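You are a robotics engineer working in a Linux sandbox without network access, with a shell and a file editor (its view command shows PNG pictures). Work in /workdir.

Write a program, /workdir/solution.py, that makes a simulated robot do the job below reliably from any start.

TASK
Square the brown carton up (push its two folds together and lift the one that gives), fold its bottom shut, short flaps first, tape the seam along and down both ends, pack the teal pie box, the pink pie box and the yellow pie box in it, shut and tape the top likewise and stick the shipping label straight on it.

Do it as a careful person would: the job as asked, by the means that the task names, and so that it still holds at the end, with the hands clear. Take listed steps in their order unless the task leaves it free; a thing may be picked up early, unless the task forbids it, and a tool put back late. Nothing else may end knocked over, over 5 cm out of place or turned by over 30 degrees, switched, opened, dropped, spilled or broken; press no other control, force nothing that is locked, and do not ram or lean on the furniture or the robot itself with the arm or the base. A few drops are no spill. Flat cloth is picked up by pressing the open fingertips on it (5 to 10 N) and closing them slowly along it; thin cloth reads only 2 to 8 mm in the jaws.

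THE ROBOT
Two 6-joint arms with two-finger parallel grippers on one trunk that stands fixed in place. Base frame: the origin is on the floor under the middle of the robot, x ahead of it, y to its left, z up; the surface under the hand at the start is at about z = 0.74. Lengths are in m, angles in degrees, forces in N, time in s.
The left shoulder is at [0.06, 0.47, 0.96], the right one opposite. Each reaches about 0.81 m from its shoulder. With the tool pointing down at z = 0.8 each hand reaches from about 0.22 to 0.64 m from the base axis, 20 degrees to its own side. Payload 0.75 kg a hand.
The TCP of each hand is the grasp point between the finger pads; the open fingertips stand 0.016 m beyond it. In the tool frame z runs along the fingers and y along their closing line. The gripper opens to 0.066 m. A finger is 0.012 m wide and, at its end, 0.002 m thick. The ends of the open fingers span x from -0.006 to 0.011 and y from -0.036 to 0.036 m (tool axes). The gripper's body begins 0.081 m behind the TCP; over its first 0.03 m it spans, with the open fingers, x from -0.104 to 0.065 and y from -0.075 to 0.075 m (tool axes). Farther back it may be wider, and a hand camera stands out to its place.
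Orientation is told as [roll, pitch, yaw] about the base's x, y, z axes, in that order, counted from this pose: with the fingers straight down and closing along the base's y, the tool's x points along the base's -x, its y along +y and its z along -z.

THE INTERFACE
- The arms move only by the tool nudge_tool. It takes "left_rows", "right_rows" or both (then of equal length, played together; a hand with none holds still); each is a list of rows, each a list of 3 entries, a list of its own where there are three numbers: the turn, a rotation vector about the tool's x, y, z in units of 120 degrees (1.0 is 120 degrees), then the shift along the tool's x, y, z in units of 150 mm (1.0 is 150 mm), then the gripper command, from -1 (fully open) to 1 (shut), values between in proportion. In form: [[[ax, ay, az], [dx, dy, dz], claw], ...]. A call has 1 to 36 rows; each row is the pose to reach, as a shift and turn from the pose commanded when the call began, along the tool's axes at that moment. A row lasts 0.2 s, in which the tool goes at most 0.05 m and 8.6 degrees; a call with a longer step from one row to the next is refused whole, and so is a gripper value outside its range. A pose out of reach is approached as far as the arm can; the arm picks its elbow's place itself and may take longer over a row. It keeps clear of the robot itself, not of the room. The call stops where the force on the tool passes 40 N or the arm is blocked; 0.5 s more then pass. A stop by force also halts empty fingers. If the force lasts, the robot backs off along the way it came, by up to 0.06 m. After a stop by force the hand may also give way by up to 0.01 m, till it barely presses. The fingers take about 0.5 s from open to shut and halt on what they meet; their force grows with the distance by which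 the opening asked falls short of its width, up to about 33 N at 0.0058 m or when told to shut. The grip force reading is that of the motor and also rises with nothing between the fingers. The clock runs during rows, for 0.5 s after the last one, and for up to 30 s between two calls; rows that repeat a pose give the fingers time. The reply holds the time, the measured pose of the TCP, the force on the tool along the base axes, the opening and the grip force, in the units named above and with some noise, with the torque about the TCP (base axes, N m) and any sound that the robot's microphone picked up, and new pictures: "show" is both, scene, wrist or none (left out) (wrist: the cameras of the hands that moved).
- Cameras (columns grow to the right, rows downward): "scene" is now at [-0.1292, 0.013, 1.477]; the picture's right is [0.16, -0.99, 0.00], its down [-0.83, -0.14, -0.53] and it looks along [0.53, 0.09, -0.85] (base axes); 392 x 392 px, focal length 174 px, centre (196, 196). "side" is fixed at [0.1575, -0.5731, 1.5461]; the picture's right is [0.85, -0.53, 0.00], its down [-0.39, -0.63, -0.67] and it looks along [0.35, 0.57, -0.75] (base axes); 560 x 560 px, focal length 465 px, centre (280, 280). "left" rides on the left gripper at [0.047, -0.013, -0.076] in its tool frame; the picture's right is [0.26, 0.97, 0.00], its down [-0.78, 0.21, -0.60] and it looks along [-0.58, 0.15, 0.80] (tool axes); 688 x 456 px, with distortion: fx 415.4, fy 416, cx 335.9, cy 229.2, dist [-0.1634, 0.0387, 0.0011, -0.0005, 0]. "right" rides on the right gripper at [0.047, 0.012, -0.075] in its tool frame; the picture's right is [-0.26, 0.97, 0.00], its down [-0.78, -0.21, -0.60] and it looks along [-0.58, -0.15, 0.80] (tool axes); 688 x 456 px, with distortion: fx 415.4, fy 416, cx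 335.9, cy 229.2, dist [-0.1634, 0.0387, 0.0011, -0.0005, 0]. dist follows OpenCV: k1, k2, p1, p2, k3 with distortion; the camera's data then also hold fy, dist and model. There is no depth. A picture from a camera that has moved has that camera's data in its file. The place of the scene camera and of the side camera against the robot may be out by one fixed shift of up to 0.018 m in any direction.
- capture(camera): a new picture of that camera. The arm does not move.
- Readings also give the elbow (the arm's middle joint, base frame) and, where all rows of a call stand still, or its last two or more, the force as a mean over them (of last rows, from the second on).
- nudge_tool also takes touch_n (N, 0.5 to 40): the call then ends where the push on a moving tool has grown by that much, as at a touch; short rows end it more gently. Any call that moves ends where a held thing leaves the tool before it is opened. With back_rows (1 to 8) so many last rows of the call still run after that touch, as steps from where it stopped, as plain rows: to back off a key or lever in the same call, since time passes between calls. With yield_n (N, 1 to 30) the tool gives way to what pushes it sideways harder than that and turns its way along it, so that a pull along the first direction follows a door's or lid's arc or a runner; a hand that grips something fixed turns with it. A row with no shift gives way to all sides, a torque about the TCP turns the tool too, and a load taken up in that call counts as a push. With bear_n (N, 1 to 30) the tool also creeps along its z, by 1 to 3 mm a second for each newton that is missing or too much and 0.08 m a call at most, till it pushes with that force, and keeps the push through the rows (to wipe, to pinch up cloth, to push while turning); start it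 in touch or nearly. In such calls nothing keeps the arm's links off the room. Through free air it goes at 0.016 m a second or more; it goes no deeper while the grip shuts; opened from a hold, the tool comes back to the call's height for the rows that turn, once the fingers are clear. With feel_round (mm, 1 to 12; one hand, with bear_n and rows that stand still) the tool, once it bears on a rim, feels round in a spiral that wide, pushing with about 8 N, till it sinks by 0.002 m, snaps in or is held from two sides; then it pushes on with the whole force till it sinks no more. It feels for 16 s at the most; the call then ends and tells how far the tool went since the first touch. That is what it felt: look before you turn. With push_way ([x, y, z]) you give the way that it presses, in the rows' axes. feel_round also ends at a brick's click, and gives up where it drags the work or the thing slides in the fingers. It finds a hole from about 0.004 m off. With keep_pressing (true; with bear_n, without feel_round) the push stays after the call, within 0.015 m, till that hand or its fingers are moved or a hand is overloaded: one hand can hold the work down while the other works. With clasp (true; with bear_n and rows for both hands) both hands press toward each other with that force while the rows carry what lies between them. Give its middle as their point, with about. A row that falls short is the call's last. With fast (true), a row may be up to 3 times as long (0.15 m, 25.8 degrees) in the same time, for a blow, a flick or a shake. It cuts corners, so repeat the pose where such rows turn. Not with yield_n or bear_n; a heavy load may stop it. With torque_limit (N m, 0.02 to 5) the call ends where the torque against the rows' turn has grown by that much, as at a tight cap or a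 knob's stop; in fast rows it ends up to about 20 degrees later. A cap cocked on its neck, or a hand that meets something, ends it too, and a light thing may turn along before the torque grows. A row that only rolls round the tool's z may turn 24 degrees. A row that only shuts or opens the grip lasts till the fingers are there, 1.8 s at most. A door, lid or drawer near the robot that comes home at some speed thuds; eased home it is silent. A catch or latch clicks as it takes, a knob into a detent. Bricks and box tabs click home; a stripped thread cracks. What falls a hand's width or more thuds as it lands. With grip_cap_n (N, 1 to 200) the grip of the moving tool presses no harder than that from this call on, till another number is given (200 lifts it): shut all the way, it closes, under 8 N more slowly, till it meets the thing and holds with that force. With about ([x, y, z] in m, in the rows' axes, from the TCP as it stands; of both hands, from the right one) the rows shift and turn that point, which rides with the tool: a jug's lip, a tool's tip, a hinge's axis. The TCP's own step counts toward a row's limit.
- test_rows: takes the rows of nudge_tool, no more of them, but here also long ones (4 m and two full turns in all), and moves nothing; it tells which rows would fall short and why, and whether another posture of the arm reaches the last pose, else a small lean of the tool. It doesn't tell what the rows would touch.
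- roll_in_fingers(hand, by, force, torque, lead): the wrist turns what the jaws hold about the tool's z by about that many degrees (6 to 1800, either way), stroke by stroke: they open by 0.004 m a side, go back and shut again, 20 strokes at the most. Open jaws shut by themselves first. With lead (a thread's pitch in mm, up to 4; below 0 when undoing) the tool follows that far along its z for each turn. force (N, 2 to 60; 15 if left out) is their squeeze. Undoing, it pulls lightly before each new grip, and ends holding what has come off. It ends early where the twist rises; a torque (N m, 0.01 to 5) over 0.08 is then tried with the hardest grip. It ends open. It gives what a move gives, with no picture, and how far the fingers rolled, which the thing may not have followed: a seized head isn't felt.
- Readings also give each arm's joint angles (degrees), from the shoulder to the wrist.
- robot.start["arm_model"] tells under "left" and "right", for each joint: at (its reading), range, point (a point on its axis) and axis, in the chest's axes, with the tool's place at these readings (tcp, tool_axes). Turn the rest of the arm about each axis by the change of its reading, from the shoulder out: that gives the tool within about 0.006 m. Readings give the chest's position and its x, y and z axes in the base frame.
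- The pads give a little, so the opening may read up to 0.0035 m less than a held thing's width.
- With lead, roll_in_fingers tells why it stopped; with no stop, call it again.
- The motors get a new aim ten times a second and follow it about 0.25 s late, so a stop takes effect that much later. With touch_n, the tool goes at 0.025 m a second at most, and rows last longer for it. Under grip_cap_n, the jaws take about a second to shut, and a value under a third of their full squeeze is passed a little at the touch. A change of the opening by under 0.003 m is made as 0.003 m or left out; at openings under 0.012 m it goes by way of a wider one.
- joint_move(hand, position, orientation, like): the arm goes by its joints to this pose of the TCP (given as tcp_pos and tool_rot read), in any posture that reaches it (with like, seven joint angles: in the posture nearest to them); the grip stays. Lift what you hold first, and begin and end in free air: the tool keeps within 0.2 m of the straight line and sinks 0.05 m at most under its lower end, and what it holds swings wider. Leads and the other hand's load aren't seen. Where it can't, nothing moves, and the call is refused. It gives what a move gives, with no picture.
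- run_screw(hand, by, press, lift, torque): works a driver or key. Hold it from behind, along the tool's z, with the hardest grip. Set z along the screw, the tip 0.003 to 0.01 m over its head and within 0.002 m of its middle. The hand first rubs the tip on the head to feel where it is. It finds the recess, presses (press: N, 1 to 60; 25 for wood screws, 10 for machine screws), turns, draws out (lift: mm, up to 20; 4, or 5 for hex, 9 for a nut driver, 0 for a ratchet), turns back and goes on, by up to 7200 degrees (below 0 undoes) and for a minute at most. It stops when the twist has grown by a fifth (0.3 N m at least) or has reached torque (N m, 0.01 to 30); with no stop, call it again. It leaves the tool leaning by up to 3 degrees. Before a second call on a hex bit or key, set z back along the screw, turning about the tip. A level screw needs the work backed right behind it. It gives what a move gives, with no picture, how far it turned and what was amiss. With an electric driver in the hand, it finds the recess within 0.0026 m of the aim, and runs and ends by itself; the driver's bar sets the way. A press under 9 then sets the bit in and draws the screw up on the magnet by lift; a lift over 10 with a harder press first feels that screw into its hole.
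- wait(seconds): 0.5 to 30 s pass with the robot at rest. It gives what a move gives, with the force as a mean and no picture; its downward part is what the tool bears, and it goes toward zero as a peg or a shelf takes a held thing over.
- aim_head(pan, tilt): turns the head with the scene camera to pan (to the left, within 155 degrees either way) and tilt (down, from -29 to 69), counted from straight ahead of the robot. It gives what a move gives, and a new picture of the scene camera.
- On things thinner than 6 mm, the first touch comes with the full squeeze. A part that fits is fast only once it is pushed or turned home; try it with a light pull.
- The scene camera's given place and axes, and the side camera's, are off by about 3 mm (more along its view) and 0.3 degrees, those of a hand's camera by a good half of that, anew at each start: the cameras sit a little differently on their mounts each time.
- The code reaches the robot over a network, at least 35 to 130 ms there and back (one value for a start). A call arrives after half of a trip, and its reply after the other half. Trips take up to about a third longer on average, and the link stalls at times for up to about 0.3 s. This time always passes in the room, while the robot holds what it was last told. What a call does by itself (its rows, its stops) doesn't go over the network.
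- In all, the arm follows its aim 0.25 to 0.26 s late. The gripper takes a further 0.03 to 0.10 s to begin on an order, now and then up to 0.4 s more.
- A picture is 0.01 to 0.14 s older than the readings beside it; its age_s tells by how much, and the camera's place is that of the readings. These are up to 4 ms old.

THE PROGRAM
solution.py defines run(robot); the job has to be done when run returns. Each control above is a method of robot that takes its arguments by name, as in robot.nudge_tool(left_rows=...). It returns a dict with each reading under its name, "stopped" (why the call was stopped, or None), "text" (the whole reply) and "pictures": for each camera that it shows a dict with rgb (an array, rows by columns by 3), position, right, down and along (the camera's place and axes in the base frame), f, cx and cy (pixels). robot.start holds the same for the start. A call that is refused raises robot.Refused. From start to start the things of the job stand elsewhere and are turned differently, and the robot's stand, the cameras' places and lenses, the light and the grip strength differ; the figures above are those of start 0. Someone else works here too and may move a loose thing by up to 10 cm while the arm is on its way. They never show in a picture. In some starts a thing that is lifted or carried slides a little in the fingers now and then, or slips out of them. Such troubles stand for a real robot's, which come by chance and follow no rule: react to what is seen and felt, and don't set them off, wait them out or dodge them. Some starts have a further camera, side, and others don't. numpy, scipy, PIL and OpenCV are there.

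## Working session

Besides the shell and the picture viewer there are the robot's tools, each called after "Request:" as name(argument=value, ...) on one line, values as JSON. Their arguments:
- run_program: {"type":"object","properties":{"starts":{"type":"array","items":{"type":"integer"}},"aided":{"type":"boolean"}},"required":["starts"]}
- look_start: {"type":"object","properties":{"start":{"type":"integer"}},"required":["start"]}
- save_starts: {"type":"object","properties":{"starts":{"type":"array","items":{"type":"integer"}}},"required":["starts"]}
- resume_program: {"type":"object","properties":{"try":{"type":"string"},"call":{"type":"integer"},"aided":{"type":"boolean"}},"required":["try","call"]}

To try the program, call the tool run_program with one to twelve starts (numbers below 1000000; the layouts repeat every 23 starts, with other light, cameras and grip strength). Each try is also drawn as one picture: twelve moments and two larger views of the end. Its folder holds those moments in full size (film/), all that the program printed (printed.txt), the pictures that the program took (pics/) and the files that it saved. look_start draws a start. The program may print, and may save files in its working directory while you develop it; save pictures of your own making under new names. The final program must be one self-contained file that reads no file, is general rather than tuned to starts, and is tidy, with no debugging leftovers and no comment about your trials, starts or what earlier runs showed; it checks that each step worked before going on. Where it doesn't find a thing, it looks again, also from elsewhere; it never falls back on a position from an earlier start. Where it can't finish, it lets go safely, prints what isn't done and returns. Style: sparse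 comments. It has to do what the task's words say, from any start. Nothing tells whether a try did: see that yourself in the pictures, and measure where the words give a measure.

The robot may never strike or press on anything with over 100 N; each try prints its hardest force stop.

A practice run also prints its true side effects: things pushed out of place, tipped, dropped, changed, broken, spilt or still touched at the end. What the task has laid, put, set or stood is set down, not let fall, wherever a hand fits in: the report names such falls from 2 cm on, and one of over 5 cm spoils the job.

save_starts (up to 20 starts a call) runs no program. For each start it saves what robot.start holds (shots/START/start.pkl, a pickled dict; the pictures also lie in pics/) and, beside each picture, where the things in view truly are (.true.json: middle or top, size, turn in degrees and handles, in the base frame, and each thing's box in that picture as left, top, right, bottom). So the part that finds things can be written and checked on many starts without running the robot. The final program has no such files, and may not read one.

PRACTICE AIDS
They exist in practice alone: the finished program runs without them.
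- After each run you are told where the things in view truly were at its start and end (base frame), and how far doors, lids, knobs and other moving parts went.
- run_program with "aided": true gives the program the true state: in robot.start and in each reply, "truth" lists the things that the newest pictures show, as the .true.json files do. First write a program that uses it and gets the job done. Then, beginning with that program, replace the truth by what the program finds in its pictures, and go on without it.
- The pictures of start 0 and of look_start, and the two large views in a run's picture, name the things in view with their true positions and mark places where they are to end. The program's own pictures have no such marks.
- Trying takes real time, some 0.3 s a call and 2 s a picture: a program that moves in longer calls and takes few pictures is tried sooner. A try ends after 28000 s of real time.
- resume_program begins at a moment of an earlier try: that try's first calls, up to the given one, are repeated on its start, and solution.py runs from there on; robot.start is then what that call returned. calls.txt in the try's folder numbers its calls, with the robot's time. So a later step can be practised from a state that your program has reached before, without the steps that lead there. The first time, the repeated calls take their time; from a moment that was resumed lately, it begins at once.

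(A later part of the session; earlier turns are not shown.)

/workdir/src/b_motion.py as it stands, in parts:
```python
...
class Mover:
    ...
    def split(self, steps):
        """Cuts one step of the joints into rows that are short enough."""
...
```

Request:
run_program(starts=[132,133,134,135,136,137])

```text
start 132: the program ran to its end; ended at 1353 s after 806 calls; force stops 1, the hardest at 40 N; side effects: none; picture: runs/120_start132/film.png
truly, at the start (base frame, m): brown carton middle [0.454, -0.095, 0.742], turned -94.0 degrees; pie box middle [0.512, 0.238, 0.762], turned 83.0 degrees; brown carton inside top [0.409, -0.092, 0.818], turned -94.0 degrees; pie box middle [0.433, 0.248, 0.762], turned 83.0 degrees; pie box middle [0.353, 0.257, 0.762], turned 83.0 degrees; shipping label middle [0.615, 0.063, 0.815], turned -91.0 degrees; brown carton left bottom flap middle [0.371, -0.059, 0.748], turned to 0.0 degrees (shut 90.0, open 0.0); brown carton front bottom flap middle [0.365, -0.089, 0.742], turned to 0.0 degrees (shut 90.0, open 0.0); brown carton left wall middle [0.456, -0.065, 0.748], turned to 2.0 degrees (shut 90.0, open 0.0); brown carton back bottom flap middle [0.356, -0.239, 0.751], turned to 0.0 degrees (shut 90.0, open 0.0); brown carton back wall middle [0.444, -0.245, 0.751], turned to 178.0 degrees (shut 90.0, open 0.0); brown carton left top flap middle [0.541, -0.07, 0.748], turned to 0.0 degrees (shut 90.0, open 0.0); brown carton front top flap middle [0.543, -0.101, 0.742], turned to 0.0 degrees (shut 90.0, open 0.0); brown carton back top flap middle [0.533, -0.25, 0.751], turned to 0.0 degrees (shut 90.0, open 0.0); order tray middle [0.433, 0.248, 0.745], turned -7.0 degrees; label feeder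 middle [0.641, 0.062, 0.777], turned -91.0 degrees
truly, at the end (base frame, m): brown carton middle [0.35, -0.184, 0.792], turned 151.0 degrees; pie box middle [0.448, -0.152, 0.765], turned 59.0 degrees; brown carton inside top [0.387, -0.117, 0.748], turned 151.0 degrees; pie box middle [0.318, -0.078, 0.765], turned 66.0 degrees; pie box middle [0.384, -0.116, 0.762], turned 61.0 degrees; shipping label middle [0.4, -0.082, 0.845], turned -119.0 degrees; red tape gun middle [0.485, -0.514, 0.773], turned -23.0 degrees; tool tray middle [0.485, -0.507, 0.745], turned -112.0 degrees; brown carton front top flap middle [0.368, -0.15, 0.843], turned to 90.2 degrees (shut 90.0, open 0.0); brown carton left top flap middle [0.444, -0.15, 0.839], turned to 90.0 degrees (shut 90.0, open 0.0); order tray middle [0.433, 0.248, 0.745], turned -7.0 degrees; brown carton left wall middle [0.478, -0.167, 0.792], turned to 87.4 degrees (shut 90.0, open 0.0); brown carton back top flap middle [0.401, -0.08, 0.843], turned to 90.3 degrees (shut 90.0, open 0.0); brown carton right top flap middle [0.325, -0.08, 0.839], turned to 90.0 degrees (shut 90.0, open 0.0)
truly, parts that move: brown carton left bottom flap turns from 90 (shut) to 0 (open) degrees: 0 at the start, 0 to 120.2 on the way, 89.7 at the end; brown carton front bottom flap turns from 90 (shut) to 0 (open) degrees: 0 at the start, -3.6 to 90.3 on the way, 90 at the end; brown carton left wall turns from 90 (shut) to 0 (open) degrees: 2 at the start, 2 to 128.5 on the way, 87.4 at the end; brown carton back bottom flap turns from 90 (shut) to 0 (open) degrees: 0 at the start, -3.6 to 90.3 on the way, 90 at the end; brown carton back wall turns from 90 (shut) to 0 (open) degrees: 178 at the start, 51.5 to 178 on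 the way, 92.6 at the end; brown carton left top flap turns from 90 (shut) to 0 (open) degrees: 0 at the start, -16.6 to 125.6 on the way, 90 at the end; brown carton front top flap turns from 90 (shut) to 0 (open) degrees: 0 at the start, -50.7 to 90.3 on the way, 90.2 at the end; brown carton back top flap turns from 90 (shut) to 0 (open) degrees: 0 at the start, -17.6 to 90.3 on the way, 90.3 at the end
Trouble: a move was stopped: stopped in row 11 (left hand): the force on the tool passed its limit at 40 N (the readings are from after the stop); the commanded pose is now the measured one.
Trouble: the tape is not complete.
Trouble: the pink pie box has been moved.
The carton is packed, taped and labelled.

start 133: the program ran to its end; ended at 1305 s after 762 calls; force stops 0; side effects: none; picture: runs/120_start133/film.png
truly, at the start (base frame, m): brown carton middle [0.473, -0.077, 0.742], turned -68.0 degrees; pie box middle [0.437, 0.122, 0.762], turned 14.0 degrees; brown carton inside top [0.431, -0.094, 0.818], turned -68.0 degrees; pie box middle [0.418, 0.199, 0.762], turned 14.0 degrees; pie box middle [0.399, 0.277, 0.762], turned 14.0 degrees; shipping label middle [0.661, 0.118, 0.815], turned -85.0 degrees; order tray middle [0.418, 0.199, 0.745], turned -76.0 degrees; brown carton left bottom flap middle [0.383, -0.081, 0.748], turned to 0.0 degrees (shut 90.0, open 0.0); brown carton front bottom flap middle [0.39, -0.111, 0.742], turned to 0.0 degrees (shut 90.0, open 0.0); brown carton left wall middle [0.461, -0.049, 0.748], turned to 2.0 degrees (shut 90.0, open 0.0); brown carton back bottom flap middle [0.447, -0.25, 0.751], turned to 0.0 degrees (shut 90.0, open 0.0); brown carton left top flap middle [0.54,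 -0.017, 0.748], turned to 0.0 degrees (shut 90.0, open 0.0); brown carton right bottom flap middle [0.462, -0.276, 0.744], turned to -0.0 degrees (shut 90.0, open 0.0); brown carton back wall middle [0.529, -0.216, 0.751], turned to 178.0 degrees (shut 90.0, open 0.0); brown carton front top flap middle [0.555, -0.044, 0.742], turned to 0.0 degrees (shut 90.0, open 0.0); label feeder middle [0.687, 0.121, 0.777], turned -85.0 degrees
truly, at the end (base frame, m): brown carton middle [0.344, -0.169, 0.792], turned 146.0 degrees; pie box middle [0.446, -0.145, 0.765], turned 56.0 degrees; brown carton inside top [0.387, -0.105, 0.748], turned 146.0 degrees; pie box middle [0.325, -0.059, 0.765], turned 60.0 degrees; pie box middle [0.387, -0.105, 0.762], turned 57.0 degrees; shipping label middle [0.404, -0.072, 0.845], turned -123.0 degrees; red tape gun middle [0.521, -0.562, 0.773], turned -25.0 degrees; brown carton front top flap middle [0.365, -0.137, 0.843], turned to 90.2 degrees (shut 90.0, open 0.0); tool tray middle [0.53, -0.562, 0.745], turned -112.0 degrees; brown carton left top flap middle [0.44, -0.143, 0.839], turned to 90.0 degrees (shut 90.0, open 0.0); brown carton left wall middle [0.473, -0.162, 0.792], turned to 87.4 degrees (shut 90.0, open 0.0); order tray middle [0.418, 0.199, 0.745], turned -76.0 degrees; brown carton back top flap middle [0.403, -0.069, 0.843], turned to 90.3 degrees (shut 90.0, open 0.0)
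truly, parts that move: brown carton left bottom flap turns from 90 (shut) to 0 (open) degrees: 0 at the start, 0 to 123.8 on the way, 89.7 at the end; brown carton front bottom flap turns from 90 (shut) to 0 (open) degrees: 0 at the start, -1.5 to 90.3 on the way, 90 at the end; brown carton left wall turns from 90 (shut) to 0 (open) degrees: 2 at the start, 2 to 123.2 on the way, 87.4 at the end; brown carton back bottom flap turns from 90 (shut) to 0 (open) degrees: 0 at the start, -1.8 to 90.3 on the way, 90 at the end; brown carton left top flap turns from 90 (shut) to 0 (open) degrees: 0 at the start, 0 to 126.6 on the way, 90 at the end; brown carton right bottom flap turns from 90 (shut) to 0 (open) degrees: -0 at the start, -0 to 108.9 on the way, 89.7 at the end; brown carton back wall turns from 90 (shut) to 0 (open) degrees: 178 at the start, 56.8 to 178 on the way, 92.6 at the end; brown carton front top flap turns from 90 (shut) to 0 (open) degrees: 0 at the start, -50.8 to 90.3 on the way, 90.2 at the end
Trouble: a move was stopped: stopped in row 8 (right hand): the held thing left the tool; the commanded pose is now the measured one.
The carton is packed, taped and labelled.

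start 134: the program ran to its end; ended at 1350 s after 799 calls; force stops 0; side effects: none; picture: runs/120_start134/film.png
truly, at the start (base frame, m): brown carton middle [0.498, -0.133, 0.742], turned -120.0 degrees; pie box middle [0.447, 0.099, 0.762], turned -3.0 degrees; brown carton inside top [0.459, -0.111, 0.818], turned -120.0 degrees; pie box middle [0.451, 0.179, 0.762], turned -3.0 degrees; pie box middle [0.456, 0.259, 0.762], turned -3.0 degrees; shipping label middle [0.658, 0.121, 0.815], turned -77.0 degrees; brown carton back bottom flap middle [0.345, -0.218, 0.751], turned to 0.0 degrees (shut 90.0, open 0.0); brown carton right bottom flap middle [0.334, -0.246, 0.744], turned to -0.0 degrees (shut 90.0, open 0.0); brown carton front bottom flap middle [0.421, -0.089, 0.742], turned to 0.0 degrees (shut 90.0, open 0.0); brown carton left bottom flap middle [0.44, -0.064, 0.748], turned to 0.0 degrees (shut 90.0, open 0.0); brown carton back wall middle [0.422, -0.263, 0.751], turned to 178.0 degrees (shut 90.0, open 0.0); brown carton right wall middle [0.407, -0.289, 0.744], turned to 2.0 degrees (shut 90.0, open 0.0); brown carton left wall middle [0.513, -0.107, 0.748], turned to 2.0 degrees (shut 90.0, open 0.0); order tray middle [0.451, 0.179, 0.745], turned -93.0 degrees; brown carton back top flap middle [0.499, -0.308, 0.751], turned to 0.0 degrees (shut 90.0, open 0.0); brown carton right top flap middle [0.48, -0.332, 0.744], turned to -0.0 degrees (shut 90.0, open 0.0)
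truly, at the end (base frame, m): brown carton middle [0.364, -0.189, 0.792], turned 151.0 degrees; pie box middle [0.46, -0.163, 0.765], turned 57.0 degrees; brown carton inside top [0.402, -0.122, 0.748], turned 151.0 degrees; pie box middle [0.332, -0.084, 0.765], turned -116.0 degrees; pie box middle [0.399, -0.123, 0.762], turned -119.0 degrees; shipping label middle [0.416, -0.086, 0.845], turned -119.0 degrees; red tape gun middle [0.506, -0.518, 0.773], turned 6.0 degrees; tool tray middle [0.507, -0.524, 0.745], turned -83.0 degrees; brown carton front top flap middle [0.383, -0.155, 0.843], turned to 90.2 degrees (shut 90.0, open 0.0); brown carton left top flap middle [0.458, -0.155, 0.839], turned to 90.0 degrees (shut 90.0, open 0.0); brown carton left wall middle [0.492, -0.172, 0.792], turned to 87.4 degrees (shut 90.0, open 0.0); order tray middle [0.452, 0.192, 0.745], turned -94.0 degrees; brown carton right top flap middle [0.34, -0.085, 0.839], turned to 90.0 degrees (shut 90.0, open 0.0); brown carton back top flap middle [0.415, -0.085, 0.843], turned to 90.3 degrees (shut 90.0, open 0.0); brown carton front bottom flap middle [0.383, -0.155, 0.742], turned to 90.0 degrees (shut 90.0, open 0.0)
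truly, parts that move: brown carton back bottom flap turns from 90 (shut) to 0 (open) degrees: 0 at the start, -4.4 to 90.3 on the way, 90 at the end; brown carton right bottom flap turns from 90 (shut) to 0 (open) degrees: -0 at the start, -0 to 108.3 on the way, 89.7 at the end; brown carton front bottom flap turns from 90 (shut) to 0 (open) degrees: 0 at the start, -2.5 to 90.3 on the way, 90 at the end; brown carton left bottom flap turns from 90 (shut) to 0 (open) degrees: 0 at the start, 0 to 126.2 on the way, 89.7 at the end; brown carton back wall turns from 90 (shut) to 0 (open) degrees: 178 at the start, 56.5 to 178 on the way, 92.6 at the end; brown carton right wall turns from 90 (shut) to 0 (open) degrees: 2 at the start, 2 to 123.5 on the way, 87.4 at the end; brown carton left wall turns from 90 (shut) to 0 (open) degrees: 2 at the start, 2 to 123.5 on the way, 87.4 at the end; brown carton back top flap turns from 90 (shut) to 0 (open) degrees: 0 at the start, -3.3 to 90.3 on the way, 90.3 at the end
Trouble: a move was stopped: stopped in row 11 (right hand): the held thing left the tool; the commanded pose is now the measured one.
The carton is packed, taped and labelled.

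start 135: the program ran to its end; ended at 1213 s after 729 calls; force stops 0; side effects: none; picture: runs/120_start135/film.png
truly, at the start (base frame, m): brown carton middle [0.488, -0.084, 0.742], turned -112.0 degrees; pie box middle [0.43, 0.125, 0.762], turned 0.0 degrees; brown carton inside top [0.447, -0.068, 0.818], turned -112.0 degrees; pie box middle [0.43, 0.205, 0.762], turned 0.0 degrees; pie box middle [0.43, 0.285, 0.762], turned 0.0 degrees; shipping label middle [0.62, 0.16, 0.815], turned -90.0 degrees; order tray middle [0.43, 0.205, 0.745], turned -90.0 degrees; brown carton back bottom flap middle [0.349, -0.19, 0.751], turned to 0.0 degrees (shut 90.0, open 0.0); brown carton front bottom flap middle [0.406, -0.051, 0.742], turned to 0.0 degrees (shut 90.0, open 0.0); brown carton left bottom flap middle [0.421, -0.024, 0.748], turned to 0.0 degrees (shut 90.0, open 0.0); brown carton right bottom flap middle [0.341, -0.219, 0.744], turned to -0.0 degrees (shut 90.0, open 0.0); brown carton back wall middle [0.431, -0.223, 0.751], turned to 178.0 degrees (shut 90.0, open 0.0); brown carton left wall middle [0.499, -0.057, 0.748], turned to 2.0 degrees (shut 90.0, open 0.0); label feeder middle [0.646, 0.16, 0.777], turned -90.0 degrees; brown carton right wall middle [0.42, -0.251, 0.744], turned to 2.0 degrees (shut 90.0, open 0.0); brown carton left top flap middle [0.578, -0.089, 0.748], turned to 0.0 degrees (shut 90.0, open 0.0)
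truly, at the end (base frame, m): brown carton middle [0.356, -0.181, 0.792], turned 152.0 degrees; pie box middle [0.452, -0.155, 0.765], turned 58.0 degrees; brown carton inside top [0.393, -0.114, 0.748], turned 152.0 degrees; pie box middle [0.323, -0.08, 0.765], turned 65.0 degrees; pie box middle [0.389, -0.114, 0.762], turned 61.0 degrees; shipping label middle [0.407, -0.078, 0.845], turned -118.0 degrees; red tape gun middle [0.502, -0.469, 0.773], turned 1.0 degrees; tool tray middle [0.5, -0.47, 0.745], turned -90.0 degrees; brown carton front top flap middle [0.374, -0.148, 0.843], turned to 90.2 degrees (shut 90.0, open 0.0); brown carton left top flap middle [0.449, -0.146, 0.839], turned to 90.0 degrees (shut 90.0, open 0.0); order tray middle [0.43, 0.205, 0.745], turned -90.0 degrees; brown carton left wall middle [0.484, -0.163, 0.792], turned to 87.4 degrees (shut 90.0, open 0.0); brown carton right top flap middle [0.33, -0.078, 0.839], turned to 90.0 degrees (shut 90.0, open 0.0); brown carton back top flap middle [0.405, -0.077, 0.843], turned to 90.3 degrees (shut 90.0, open 0.0)
truly, parts that move: brown carton back bottom flap turns from 90 (shut) to 0 (open) degrees: 0 at the start, -2.4 to 90.3 on the way, 90 at the end; brown carton front bottom flap turns from 90 (shut) to 0 (open) degrees: 0 at the start, -2 to 90.3 on the way, 90 at the end; brown carton left bottom flap turns from 90 (shut) to 0 (open) degrees: 0 at the start, -0.1 to 123.2 on the way, 89.7 at the end; brown carton right bottom flap turns from 90 (shut) to 0 (open) degrees: -0 at the start, -0 to 106.9 on the way, 89.7 at the end; brown carton back wall turns from 90 (shut) to 0 (open) degrees: 178 at the start, 55 to 178 on the way, 92.6 at the end; brown carton left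 wall turns from 90 (shut) to 0 (open) degrees: 2 at the start, 2 to 125 on the way, 87.4 at the end; brown carton right wall turns from 90 (shut) to 0 (open) degrees: 2 at the start, 2 to 125 on the way, 87.4 at the end; brown carton left top flap turns from 90 (shut) to 0 (open) degrees: 0 at the start, 0 to 125.3 on the way, 90 at the end
Trouble: the pink pie box has been moved.
The carton is packed, taped and labelled.

start 136: the program ran to its end; ended at 1274 s after 725 calls; force stops 0; side effects: none; picture: runs/120_start136/film.png
truly, at the start (base frame, m): brown carton middle [0.465, -0.065, 0.742], turned -90.0 degrees; pie box middle [0.43, 0.125, 0.762], turned 0.0 degrees; brown carton inside top [0.42, -0.065, 0.818], turned -90.0 degrees; pie box middle [0.43, 0.205, 0.762], turned 0.0 degrees; pie box middle [0.43, 0.285, 0.762], turned 0.0 degrees; shipping label middle [0.62, 0.16, 0.815], turned -90.0 degrees; brown carton left bottom flap middle [0.38, -0.035, 0.748], turned to 0.0 degrees (shut 90.0, open 0.0); order tray middle [0.43, 0.205, 0.745], turned -90.0 degrees; brown carton front bottom flap middle [0.376, -0.065, 0.742], turned to 0.0 degrees (shut 90.0, open 0.0); brown carton left wall middle [0.465, -0.035, 0.748], turned to 2.0 degrees (shut 90.0, open 0.0); brown carton back bottom flap middle [0.376, -0.215, 0.751], turned to 0.0 degrees (shut 90.0, open 0.0); brown carton back wall middle [0.465, -0.215, 0.751], turned to 178.0 degrees (shut 90.0, open 0.0); brown carton left top flap middle [0.55, -0.035, 0.748], turned to 0.0 degrees (shut 90.0, open 0.0); brown carton front top flap middle [0.554, -0.065, 0.742], turned to 0.0 degrees (shut 90.0, open 0.0); label feeder middle [0.646, 0.16, 0.777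], turned -90.0 degrees; brown carton back top flap middle [0.554, -0.215, 0.751], turned to 0.0 degrees (shut 90.0, open 0.0)
truly, at the end (base frame, m): brown carton middle [0.35, -0.183, 0.792], turned 149.0 degrees; pie box middle [0.447, -0.163, 0.765], turned 57.0 degrees; brown carton inside top [0.39, -0.117, 0.748], turned 149.0 degrees; pie box middle [0.323, -0.078, 0.765], turned 62.0 degrees; pie box middle [0.388, -0.113, 0.762], turned 59.0 degrees; shipping label middle [0.404, -0.082, 0.845], turned -122.0 degrees; red tape gun middle [0.502, -0.473, 0.773], turned 0.0 degrees; tool tray middle [0.5, -0.47, 0.745], turned -90.0 degrees; brown carton front top flap middle [0.37, -0.15, 0.843], turned to 90.2 degrees (shut 90.0, open 0.0); brown carton left top flap middle [0.445, -0.152, 0.839], turned to 90.0 degrees (shut 90.0, open 0.0); order tray middle [0.43, 0.205, 0.745], turned -90.0 degrees; brown carton left wall middle [0.479, -0.171, 0.792], turned to 87.4 degrees (shut 90.0, open 0.0); brown carton back top flap middle [0.405, -0.081, 0.843], turned to 90.3 degrees (shut 90.0, open 0.0); brown carton right top flap middle [0.33, -0.078, 0.839], turned to 90.0 degrees (shut 90.0, open 0.0)
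truly, parts that move: brown carton left bottom flap turns from 90 (shut) to 0 (open) degrees: 0 at the start, 0 to 120.3 on the way, 89.7 at the end; brown carton front bottom flap turns from 90 (shut) to 0 (open) degrees: 0 at the start, -2.4 to 90.3 on the way, 90 at the end; brown carton left wall turns from 90 (shut) to 0 (open) degrees: 2 at the start, 2 to 123.3 on the way, 87.4 at the end; brown carton back bottom flap turns from 90 (shut) to 0 (open) degrees: 0 at the start, -1.9 to 90.3 on the way, 90 at the end; brown carton back wall turns from 90 (shut) to 0 (open) degrees: 178 at the start, 56.7 to 178 on the way, 92.6 at the end; brown carton left top flap turns from 90 (shut) to 0 (open) degrees: 0 at the start, 0 to 126.8 on the way, 90 at the end; brown carton front top flap turns from 90 (shut) to 0 (open) degrees: 0 at the start, -50.8 to 90.3 on the way, 90.2 at the end; brown carton back top flap turns from 90 (shut) to 0 (open) degrees: 0 at the start, -1.8 to 90.3 on the way, 90.3 at the end
The carton is packed, taped and labelled.

start 137: the program ran to its end; ended at 1308 s after 772 calls; force stops 0; side effects: none; picture: runs/120_start137/film.png
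truly, at the start (base frame, m): brown carton middle [0.465, -0.065, 0.742], turned -90.0 degrees; pie box middle [0.43, 0.125, 0.762], turned 0.0 degrees; brown carton inside top [0.42, -0.065, 0.818], turned -90.0 degrees; pie box middle [0.43, 0.205, 0.762], turned 0.0 degrees; pie box middle [0.43, 0.285, 0.762], turned 0.0 degrees; shipping label middle [0.62, 0.16, 0.815], turned -90.0 degrees; brown carton left bottom flap middle [0.38, -0.035, 0.748], turned to 0.0 degrees (shut 90.0, open 0.0); brown carton front bottom flap middle [0.376, -0.065, 0.742], turned to 0.0 degrees (shut 90.0, open 0.0); brown carton back bottom flap middle [0.376, -0.215, 0.751], turned to 0.0 degrees (shut 90.0, open 0.0); brown carton left wall middle [0.465, -0.035, 0.748], turned to 2.0 degrees (shut 90.0, open 0.0); order tray middle [0.43, 0.205, 0.745], turned -90.0 degrees; brown carton right bottom flap middle [0.38, -0.245, 0.744], turned to -0.0 degrees (shut 90.0, open 0.0); brown carton back wall middle [0.465, -0.215, 0.751], turned to 178.0 degrees (shut 90.0, open 0.0); brown carton right wall middle [0.465, -0.245, 0.744], turned to 2.0 degrees (shut 90.0, open 0.0); brown carton left top flap middle [0.55, -0.035, 0.748], turned to 0.0 degrees (shut 90.0, open 0.0); brown carton front top flap middle [0.554, -0.065, 0.742], turned to 0.0 degrees (shut 90.0, open 0.0)
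truly, at the end (base frame, m): brown carton middle [0.364, -0.182, 0.792], turned 149.0 degrees; pie box middle [0.46, -0.155, 0.765], turned 62.0 degrees; brown carton inside top [0.403, -0.116, 0.748], turned 149.0 degrees; pie box middle [0.332, -0.077, 0.765], turned 65.0 degrees; pie box middle [0.403, -0.114, 0.762], turned 59.0 degrees; shipping label middle [0.419, -0.08, 0.845], turned -121.0 degrees; red tape gun middle [0.499, -0.468, 0.773], turned 1.0 degrees; tool tray middle [0.5, -0.47, 0.745], turned -90.0 degrees; brown carton front top flap middle [0.383, -0.149, 0.843], turned to 90.2 degrees (shut 90.0, open 0.0); brown carton left top flap middle [0.458, -0.151, 0.839], turned to 90.0 degrees (shut 90.0, open 0.0); order tray middle [0.43, 0.205, 0.745], turned -90.0 degrees; brown carton left wall middle [0.492, -0.169, 0.792], turned to 87.4 degrees (shut 90.0, open 0.0); brown carton right top flap middle [0.342, -0.078, 0.839], turned to 90.0 degrees (shut 90.0, open 0.0); brown carton back top flap middle [0.417, -0.08, 0.843], turned to 90.3 degrees (shut 90.0, open 0.0)
truly, parts that move: brown carton left bottom flap turns from 90 (shut) to 0 (open) degrees: 0 at the start, 0 to 125.9 on the way, 89.7 at the end; brown carton front bottom flap turns from 90 (shut) to 0 (open) degrees: 0 at the start, -4.3 to 90.3 on the way, 90 at the end; brown carton back bottom flap turns from 90 (shut) to 0 (open) degrees: 0 at the start, -3.4 to 90.3 on the way, 90 at the end; brown carton left wall turns from 90 (shut) to 0 (open) degrees: 2 at the start, 2 to 124.6 on the way, 87.4 at the end; brown carton right bottom flap turns from 90 (shut) to 0 (open) degrees: -0 at the start, -0 to 107.3 on the way, 89.7 at the end; brown carton back wall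 turns from 90 (shut) to 0 (open) degrees: 178 at the start, 55.4 to 178 on the way, 92.6 at the end; brown carton right wall turns from 90 (shut) to 0 (open) degrees: 2 at the start, 2 to 124.6 on the way, 87.4 at the end; brown carton left top flap turns from 90 (shut) to 0 (open) degrees: 0 at the start, 0 to 124 on the way, 90 at the end
Trouble: the carton has been moved.
The carton is packed, taped and labelled.
```

```bash
cd /workdir && cat dev/fin.py && python3 dev/fin.py 120 && ls runs/120_start132 && ls runs/120_start132/film && ls runs/120_start132/pics | wc -l
```

```text
# fin.py RUN..: for final builds: bottom tape (2 views), top tape (2 views), last look
import sys,glob,json,cv2,numpy as np
def crop(f,p,half):
    j=json.load(open(f[:-3]+'json')); d=np.array(p)-j['position']; z=d@j['along']; F=j.get('f') or j['fx']
    u,v=j['cx']+F*(d@j['right'])/z,j['cy']+F*(d@j['down'])/z; k=95/(F*half/z); im=cv2.imread(f)
    im=cv2.warpAffine(cv2.GaussianBlur(im,(0,0),.6),np.array([[k,0,95-k*u],[0,k,95-k*v]]),(190,190)).astype(float)
    return np.clip(im*110/np.median(im[50:140,50:140]),0,255).astype('u1')
rows=[]
for d in sorted(sum([glob.glob('/workdir/runs/%s*'%a) for a in sys.argv[1:]],[])):
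    P=sorted(glob.glob(d+'/pics/*.png'),key=lambda f:int(f.split('/')[-1].split('_')[0])); N=[f.split('_')[-1][0:2] for f in P]
    J=lambda i:json.load(open(P[i][:-3]+'json'))
    T=[i for i in range(3,len(P)) if N[i-3:i+1]==['sc','le','ri','ri'] and J(i)['position'][1]>-.42 and J(i)['position'][2]<1.13 and J(i)['position'][0]>.5]
    zs=[J(i)['position'][2] for i in T]; hi=[i for i,z in zip(T,zs) if z>min(zs)+.035]; I=[]
    for i,z in ((hi[-1],.915),(T[-1],.842)): I+=[crop(P[i-2],(.37,-.09,z-.015),.13),crop(P[i],(.49,-.165,z-.02),.1)]
    I.append(crop(P[-1],(.4,-.113,.842),.13)); r=np.hstack(I); cv2.putText(r,d.split('start')[1],(3,16),0,.6,(0,255,255),2); rows.append(r)
rows+=[rows[0]*0]*(len(rows)%2)
cv2.imwrite('/tmp/m.png',np.vstack([np.hstack(rows[i:i+2]) for i in range(0,len(rows),2)]))
calls.txt
film
film.png
pics
printed.txt
solution.py
00_0s.png
01_132s.png
02_361s.png
03_557s.png
04_707s.png
05_830s.png
06_887s.png
07_981s.png
08_1102s.png
09_1233s.png
10_1265s.png
11_1353s.png
358
```

View /tmp/m.png

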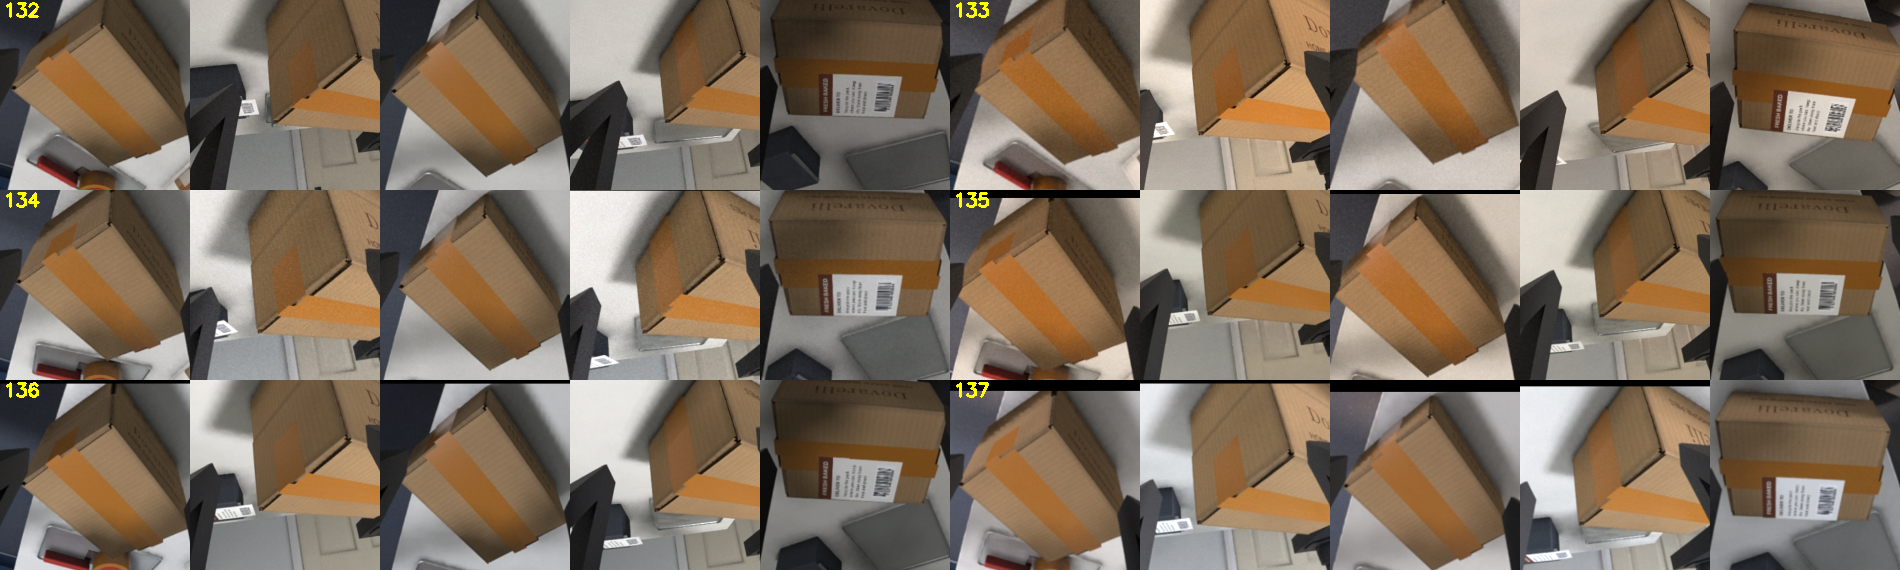

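```bash
cd /workdir && head -5 runs/120_start132/calls.txt | cut -c1-220; for r in 119_start127 119_start130 119_start131 120_start132 120_start133 120_start134 120_start137; do echo "== $r"; cat runs/$r/printed.txt | cut -c1-150; grep -n -i -E "stop|left the" runs/$r/calls.txt | grep -v -i "touch" | cut -c1-220 | head -5; done
```

```text
1 2.2 s nudge_tool
2 3.1 s joint_move
3 5.7 s nudge_tool
4 6.5 s joint_move
5 7.9 s aim_head
== 119_start127
Trouble: the yellow pie box has been moved.
Trouble: a move was stopped: stopped in row 4 (left hand): the held thing left the tool; the commanded pose is now the measured one.
The carton is packed, taped and labelled.
== 119_start130
Trouble: a move was stopped: stopped in row 4 (left hand): the held thing left the tool; the commanded pose is now the measured one.
The carton is packed, taped and labelled.
== 119_start131
Trouble: the flaps did not shut.
The carton is packed, taped and labelled.
== 120_start132
Trouble: a move was stopped: stopped in row 11 (left hand): the force on the tool passed its limit at 40 N (the readings are from after the stop); the
Trouble: the tape is not complete.
Trouble: the pink pie box has been moved.
The carton is packed, taped and labelled.
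== 120_start133
Trouble: a move was stopped: stopped in row 8 (right hand): the held thing left the tool; the commanded pose is now the measured one.
The carton is packed, taped and labelled.
== 120_start134
Trouble: a move was stopped: stopped in row 11 (right hand): the held thing left the tool; the commanded pose is now the measured one.
The carton is packed, taped and labelled.
== 120_start137
Trouble: the carton has been moved.
The carton is packed, taped and labelled.
```

View /workdir/runs/120_start132/film.png

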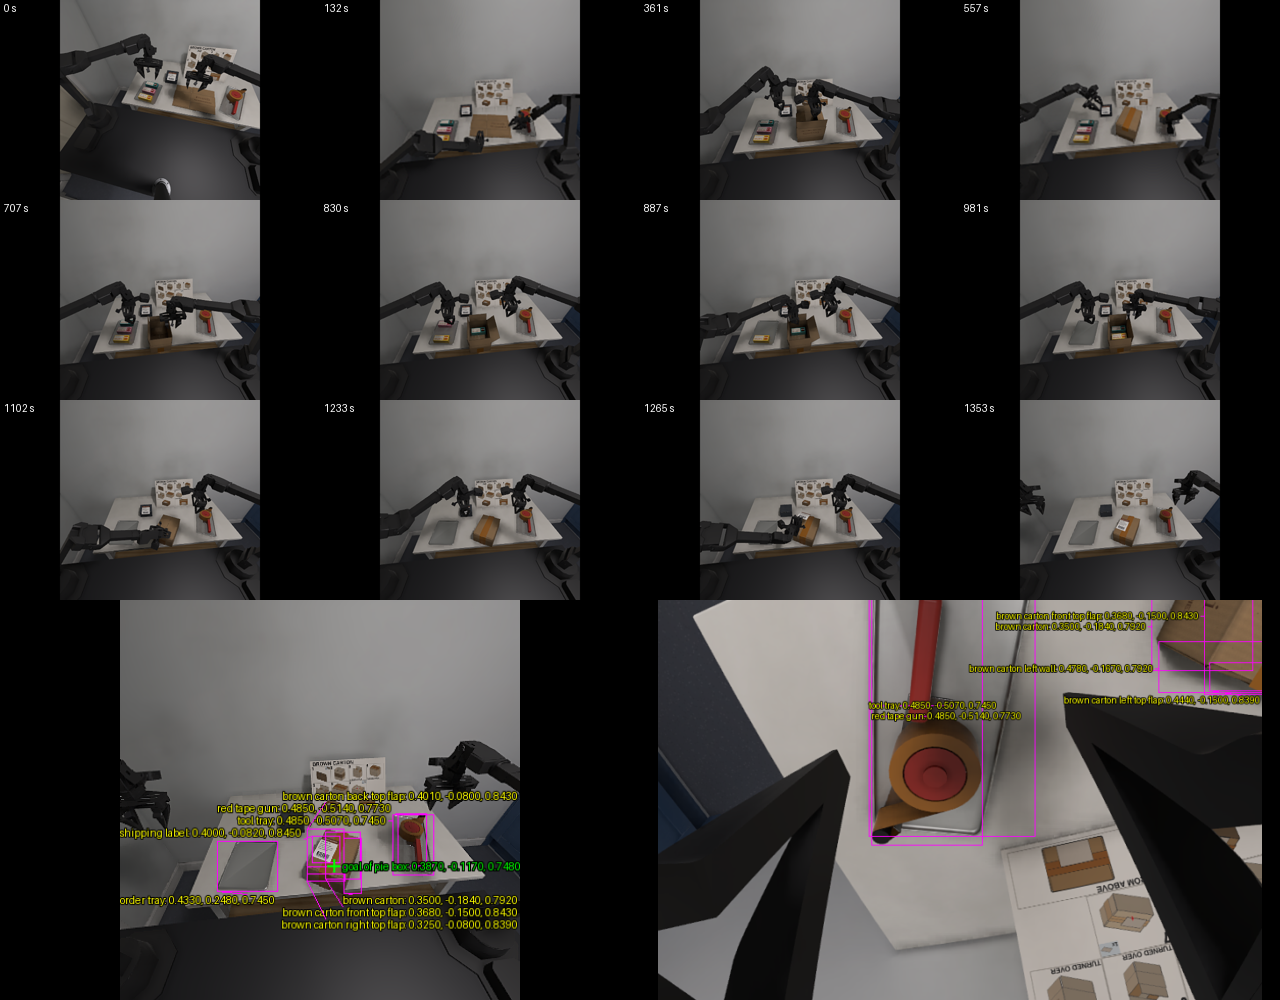

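```bash
cd /workdir && cat > dev/cmpc.py <<'E'
import sys,difflib
def L(r):
    R=[l.split() for l in open('/workdir/runs/%s/calls.txt'%r)]
    return [x[3] for x in R],[float(x[1]) for x in R]
a,ta=L('120_start136')
for r in sys.argv[1:]:
    b,tb=L(r); print('==',r)
    for op,i1,i2,j1,j2 in difflib.SequenceMatcher(None,a,b,autojunk=False).get_opcodes():
        if op!='equal' and abs((j2-j1)-(i2-i1))>=5: print(' ',op,'ref',i1,i2,'t',ta[min(i1,len(ta)-1)],'| run',j1,j2,'t',tb[min(j1,len(tb)-1)],tb[min(j2,len(tb)-1)])
E
python3 dev/cmpc.py 119_start127 119_start130 119_start131 120_start132 120_start133 120_start134 120_start137; cat src/m_main.py
```

```text
== 119_start127
  delete ref 377 383 t 664.8 | run 363 363 t 613.1 613.1
  insert ref 477 477 t 827.5 | run 458 522 t 765.7 870.1
== 119_start130
  insert ref 74 74 t 119.4 | run 78 96 t 125.8 148.8
  insert ref 409 409 t 718.7 | run 429 449 t 738.2 767.6
  insert ref 413 413 t 727.1 | run 453 482 t 771.6 806.6
  delete ref 442 458 t 767.8 | run 511 511 t 852.2 852.2
  insert ref 589 589 t 1028.6 | run 638 643 t 1064.7 1071.8
== 119_start131
  insert ref 258 258 t 433.2 | run 252 258 t 414.1 423.1
  insert ref 278 278 t 469.2 | run 279 305 t 468.1 511.9
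== 120_start132
  delete ref 79 84 t 129.2 | run 78 78 t 126.7 126.7
  insert ref 116 116 t 191.3 | run 112 119 t 189.9 204.8
  insert ref 135 135 t 224.9 | run 141 151 t 240.3 255.8
  insert ref 313 313 t 548.1 | run 322 340 t 564.8 596.1
  insert ref 321 321 t 568.2 | run 348 355 t 605.2 618.8
  insert ref 394 394 t 693.5 | run 426 444 t 741.9 768.5
  insert ref 440 440 t 764.9 | run 488 512 t 830.2 855.4
== 120_start133
  delete ref 244 572 t 411.1 | run 233 233 t 378.3 378.3
  insert ref 641 641 t 1146.0 | run 302 679 t 512.7 1184.7
== 120_start134
  insert ref 56 56 t 93.5 | run 56 87 t 89.0 128.4
  insert ref 241 241 t 404.9 | run 264 332 t 407.8 551.4
  delete ref 377 383 t 664.8 | run 462 462 t 792.3 792.3
  delete ref 421 426 t 736.2 | run 500 500 t 856.9 856.9
== 120_start137
  insert ref 477 477 t 827.5 | run 481 522 t 809.5 872.7
# ---------------------------------------------------------------- the job

def retreat(bot):
    for _ in range(3):
        if bot.lay_gun_back and holds_gun(bot):
            with suppress(Trouble):
                bot.lay_gun_back(bot)
    for name in HANDS:
        bot.release(name)


def attempt(bot, steps, tries=5):
    """Runs the steps, which skip what is already done; after trouble it looks afresh and starts over."""
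    for count in range(tries):
        try:
            if count and bot.gun is not None:
                look(bot, *HANDS)
            if bot.lay_gun_back:
                recover_gun(bot)
            for step in steps:
                step(bot)
            return True
        except (Trouble, ValueError, IndexError, cv2.error) as trouble:
            print('Trouble: %s.' % trouble)
            retreat(bot)
    return False


def phases():
    return {'find the things': [calibrate, find_things],
            'square the carton up, shut and tape its bottom':
                [square_up, turn_over, fold_bottom_shorts, bring_to_work, shut_and_tape],
            'stand the carton on its bottom': [turn_back],
            'pack the pie boxes': [pack_pies],
            'shut and tape the top': [ready_top, fold_top_shorts, bring_to_work, shut_and_tape],
            'stick the label on': [bring_to_work, stick_label]}


def work(bot, undone):
    for what, steps in list(undone.items()):
        if not attempt(bot, steps):
            break
        del undone[what]
    for name in HANDS:
        with suppress(Trouble):
            bot.travel(name, AWAY[name])
    print('Not done: %s.' % '; '.join(undone) if undone else 'The carton is packed, taped and labelled.')


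def run(robot):
    work(Bot(robot), phases())
```

```bash
cd /workdir && ls runs/120_start132/pics | grep png | tr '\n' ' ' | cut -c1-3500; echo; cat runs/120_start132/pics/$(ls runs/120_start132/pics | grep json | sed -n 20p) | head -c 600; echo; sed -n 108,156p runs/120_start132/calls.txt | tr '\n' ';'; ls runs/119_start127/pics | wc -l; ls runs/119_start130/pics | wc -l; ls runs/119_start131/pics | wc -l
```

```text
000_left.png 000_right.png 000_scene.png 000_side.png 006_scene.png 007_scene.png 011_left.png 014_left.png 018_left.png 021_left.png 025_left.png 029_left.png 032_left.png 038_right.png 041_right.png 045_right.png 049_right.png 052_right.png 056_right.png 060_right.png 063_scene.png 065_right.png 068_left.png 070_left.png 074_scene.png 086_scene.png 087_left.png 088_right.png 095_scene.png 125_scene.png 126_left.png 127_right.png 132_scene.png 144_scene.png 145_left.png 146_right.png 148_scene.png 179_scene.png 180_left.png 181_right.png 186_scene.png 195_scene.png 196_left.png 197_right.png 199_scene.png 222_scene.png 223_left.png 224_right.png 226_scene.png 244_scene.png 245_left.png 246_right.png 251_scene.png 260_scene.png 261_left.png 262_right.png 264_scene.png 283_scene.png 284_left.png 298_scene.png 299_right.png 301_right.png 303_right.png 314_right.png 315_scene.png 316_scene.png 359_right.png 362_scene.png 363_left.png 364_right.png 366_right.png 369_scene.png 370_left.png 371_right.png 376_scene.png 390_scene.png 391_left.png 392_right.png 395_scene.png 396_left.png 397_right.png 399_right.png 403_scene.png 419_scene.png 420_left.png 421_right.png 424_scene.png 425_left.png 426_right.png 428_left.png 430_scene.png 442_scene.png 443_left.png 444_right.png 446_scene.png 464_scene.png 465_left.png 466_right.png 468_scene.png 485_scene.png 486_left.png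 487_right.png 489_left.png 491_left.png 498_scene.png 512_scene.png 513_left.png 514_right.png 516_left.png 518_left.png 520_left.png 526_scene.png 527_left.png 528_right.png 531_scene.png 532_left.png 533_right.png 535_left.png 537_left.png 539_left.png 541_left.png 543_left.png 545_left.png 553_scene.png 567_scene.png 568_left.png 569_right.png 571_left.png 573_scene.png 581_left.png 583_left.png 590_scene.png 604_scene.png 605_left.png 606_right.png 609_scene.png 610_left.png 611_right.png 613_scene.png 631_scene.png 632_left.png 633_right.png 635_scene.png 646_scene.png 647_left.png 648_right.png 651_scene.png 662_scene.png 663_left.png 664_right.png 666_scene.png 687_scene.png 688_left.png 701_scene.png 702_right.png 704_right.png 706_right.png 714_right.png 715_scene.png 716_scene.png 761_right.png 764_scene.png 765_left.png 766_right.png 768_right.png 771_scene.png 772_left.png 773_right.png 775_left.png 785_scene.png 786_right.png 788_scene.png 790_right.png 813_scene.png 814_left.png 815_right.png 840_scene.png 841_left.png 842_right.png 

{"position": [0.5185, -0.0897, 0.9672], "right": [0.9346, -0.3457, -0.0838], "down": [-0.2206, -0.7481, 0.6259], "along": [-0.2791, -0.5666, -0.7754], "f": 415.4, "cx": 335.9, "cy": 229.2, "fy": 416.0, "dist": [-0.1634, 0.0387, 0.0011, -0.0005, 0], "model": "radial", "age_s": 0.019}
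108 184.8 s nudge_tool;109 184.9 s capture;110 185.8 s nudge_tool;111 187.2 s nudge_tool;112 188.2 s nudge_tool;113 189.9 s nudge_tool;114 195.7 s nudge_tool;115 197.4 s nudge_tool;116 198.4 s nudge_tool;117 199.4 s nudge_tool;118 201.5 s nudge_tool;119 204.7 s nudge_tool;120 204.8 s capture;121 205.0 s capture;122 205.1 s capture;123 207.4 s nudge_tool;124 207.6 s capture;125 208.6 s nudge_tool;126 210.1 s nudge_tool;127 211.1 s nudge_tool;128 212.2 s nudge_tool;129 213.8 s nudge_tool;130 216.9 s nudge_tool;131 218.2 s nudge_tool;132 220.6 s nudge_tool;133 221.4 s nudge_tool;134 222.9 s nudge_tool;135 223.9 s nudge_tool;136 224.9 s nudge_tool;137 226.0 s nudge_tool;138 227.4 s nudge_tool;139 231.1 s nudge_tool;140 235.6 s nudge_tool;141 238.4 s nudge_tool;142 240.3 s nudge_tool;143 241.9 s nudge_tool;144 244.0 s nudge_tool;145 245.0 s nudge_tool;146 246.7 s nudge_tool;147 248.8 s nudge_tool;148 251.9 s nudge_tool;149 252.8 s joint_move;150 254.8 s nudge_tool;151 255.7 s joint_move;152 255.8 s capture;153 255.9 s capture;154 256.1 s capture;155 257.9 s nudge_tool;156 261.7 s nudge_tool;340
330
316
```

```bash
cd /workdir && ls src && grep -n "^def " src/*.py | grep -v a_base | cut -d: -f1,3 | sed 's/src\///' | awk -F: '{a[$1]=a[$1]" "$2} END{for(k in a) print k, a[k]}' | sed 's/def //g; s/([^)]*)//g' | sort | cut -c1-700
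```

```text
a_base.py
b_motion.py
c_vision.py
d_carton.py
e_things.py
f_bot.py
g_survey.py
h_square.py
i_fold.py
j_tape.py
k_pack.py
l_label.py
m_main.py
b_motion.py  lattice gripper_points
c_vision.py  grown grid sample spot_points block table_white fit, wobble=0.001) evidence misfit search
d_carton.py  carton_parts flap_axes
e_things.py  level gun_parts lying_gun pie_parts pie_lid label_parts gun_blocks tray_blocks feeder_blocks confirm find) pie_pose label_on_feeder table_edge
f_bot.py  box gap clearance
g_survey.py  find_flat survey calibration_views solve_calibration calibrate seek find_gun find_label note_pies find_pies find_things refit flap_scores scan_flaps recognise look) shifted still_there
h_square.py  flap_pinch hinge_pinch upper_hinge pinch, check=True) let_go slide, via=) near_to flat_place drag_flat lift_fold left_fold right_fold push_folds square_up upturned turn_over
i_fold.py  short_push squared_about crease fold_left_short fold_right_short fold_bottom_shorts fold_top_shorts clasp between_hands bring_to_work near_sweep hold_flaps shut_long_flaps
j_tape.py  on_gun on_handle handle_tilts holds_gun take_gun measure_grip handle_ends find_fallen_gun by_handle_end topple_gun hoist_gun lower_gun gun_is_home check_gun recover_gun return_gun) fetch_gun steadying run_tape taped shut_and_tape
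k_pack.py  turn_back packing_place open_for_packing raise_short bend_flap pie_hold holds_pie sight_pie round_pie take_pie in_carton way_in part_pies pack_pie put_pie_back look_inside pack_pies ready_top
l_label.py  label_hold take_label measure_label press_label lay_label label_on_top stick_label
m_main.py  retreat attempt phases work run
```

```bash
cd /workdir && cat > dev/evs.py <<'E'
# evs.py RUN:from:to ... : scene pictures (cropped) between two picture numbers
import sys,glob,cv2,numpy as np
rows=[]
for a in sys.argv[1:]:
    r,lo,hi=a.split(':')[:3]; cam=(a.split(':')+['scene'])[3]
    P=[f for f in sorted(glob.glob('/workdir/runs/%s/pics/*_%s.png'%(r,cam))) if int(lo)<=int(f.split('/')[-1].split('_')[0])<=int(hi)]
    if len(P)>7: P=[P[int(round(i))] for i in np.linspace(0,len(P)-1,7)]
    I=[]
    for f in P:
        im=cv2.imread(f)
        im=cv2.resize(im[150:330,70:350],(280,180)) if f.endswith('scene.png') else cv2.resize(im,(280,180),interpolation=cv2.INTER_AREA)
        im=np.clip(im*1.3,0,255).astype('u1'); cv2.putText(im,r[-3:]+' '+f.split('/')[-1][:3],(3,14),0,.5,(0,255,255),1); I.append(im)
    I+=[I[0]*0]*(7-len(I)); rows.append(np.hstack(I))
cv2.imwrite('/tmp/ev.png',np.vstack(rows))
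E
python3 dev/evs.py 120_start132:86:186 120_start132:283:376 120_start133:270:400 120_start134:280:400 119_start127:540:640 119_start130:450:560 119_start131:260:340
```

```text
(no output)
```

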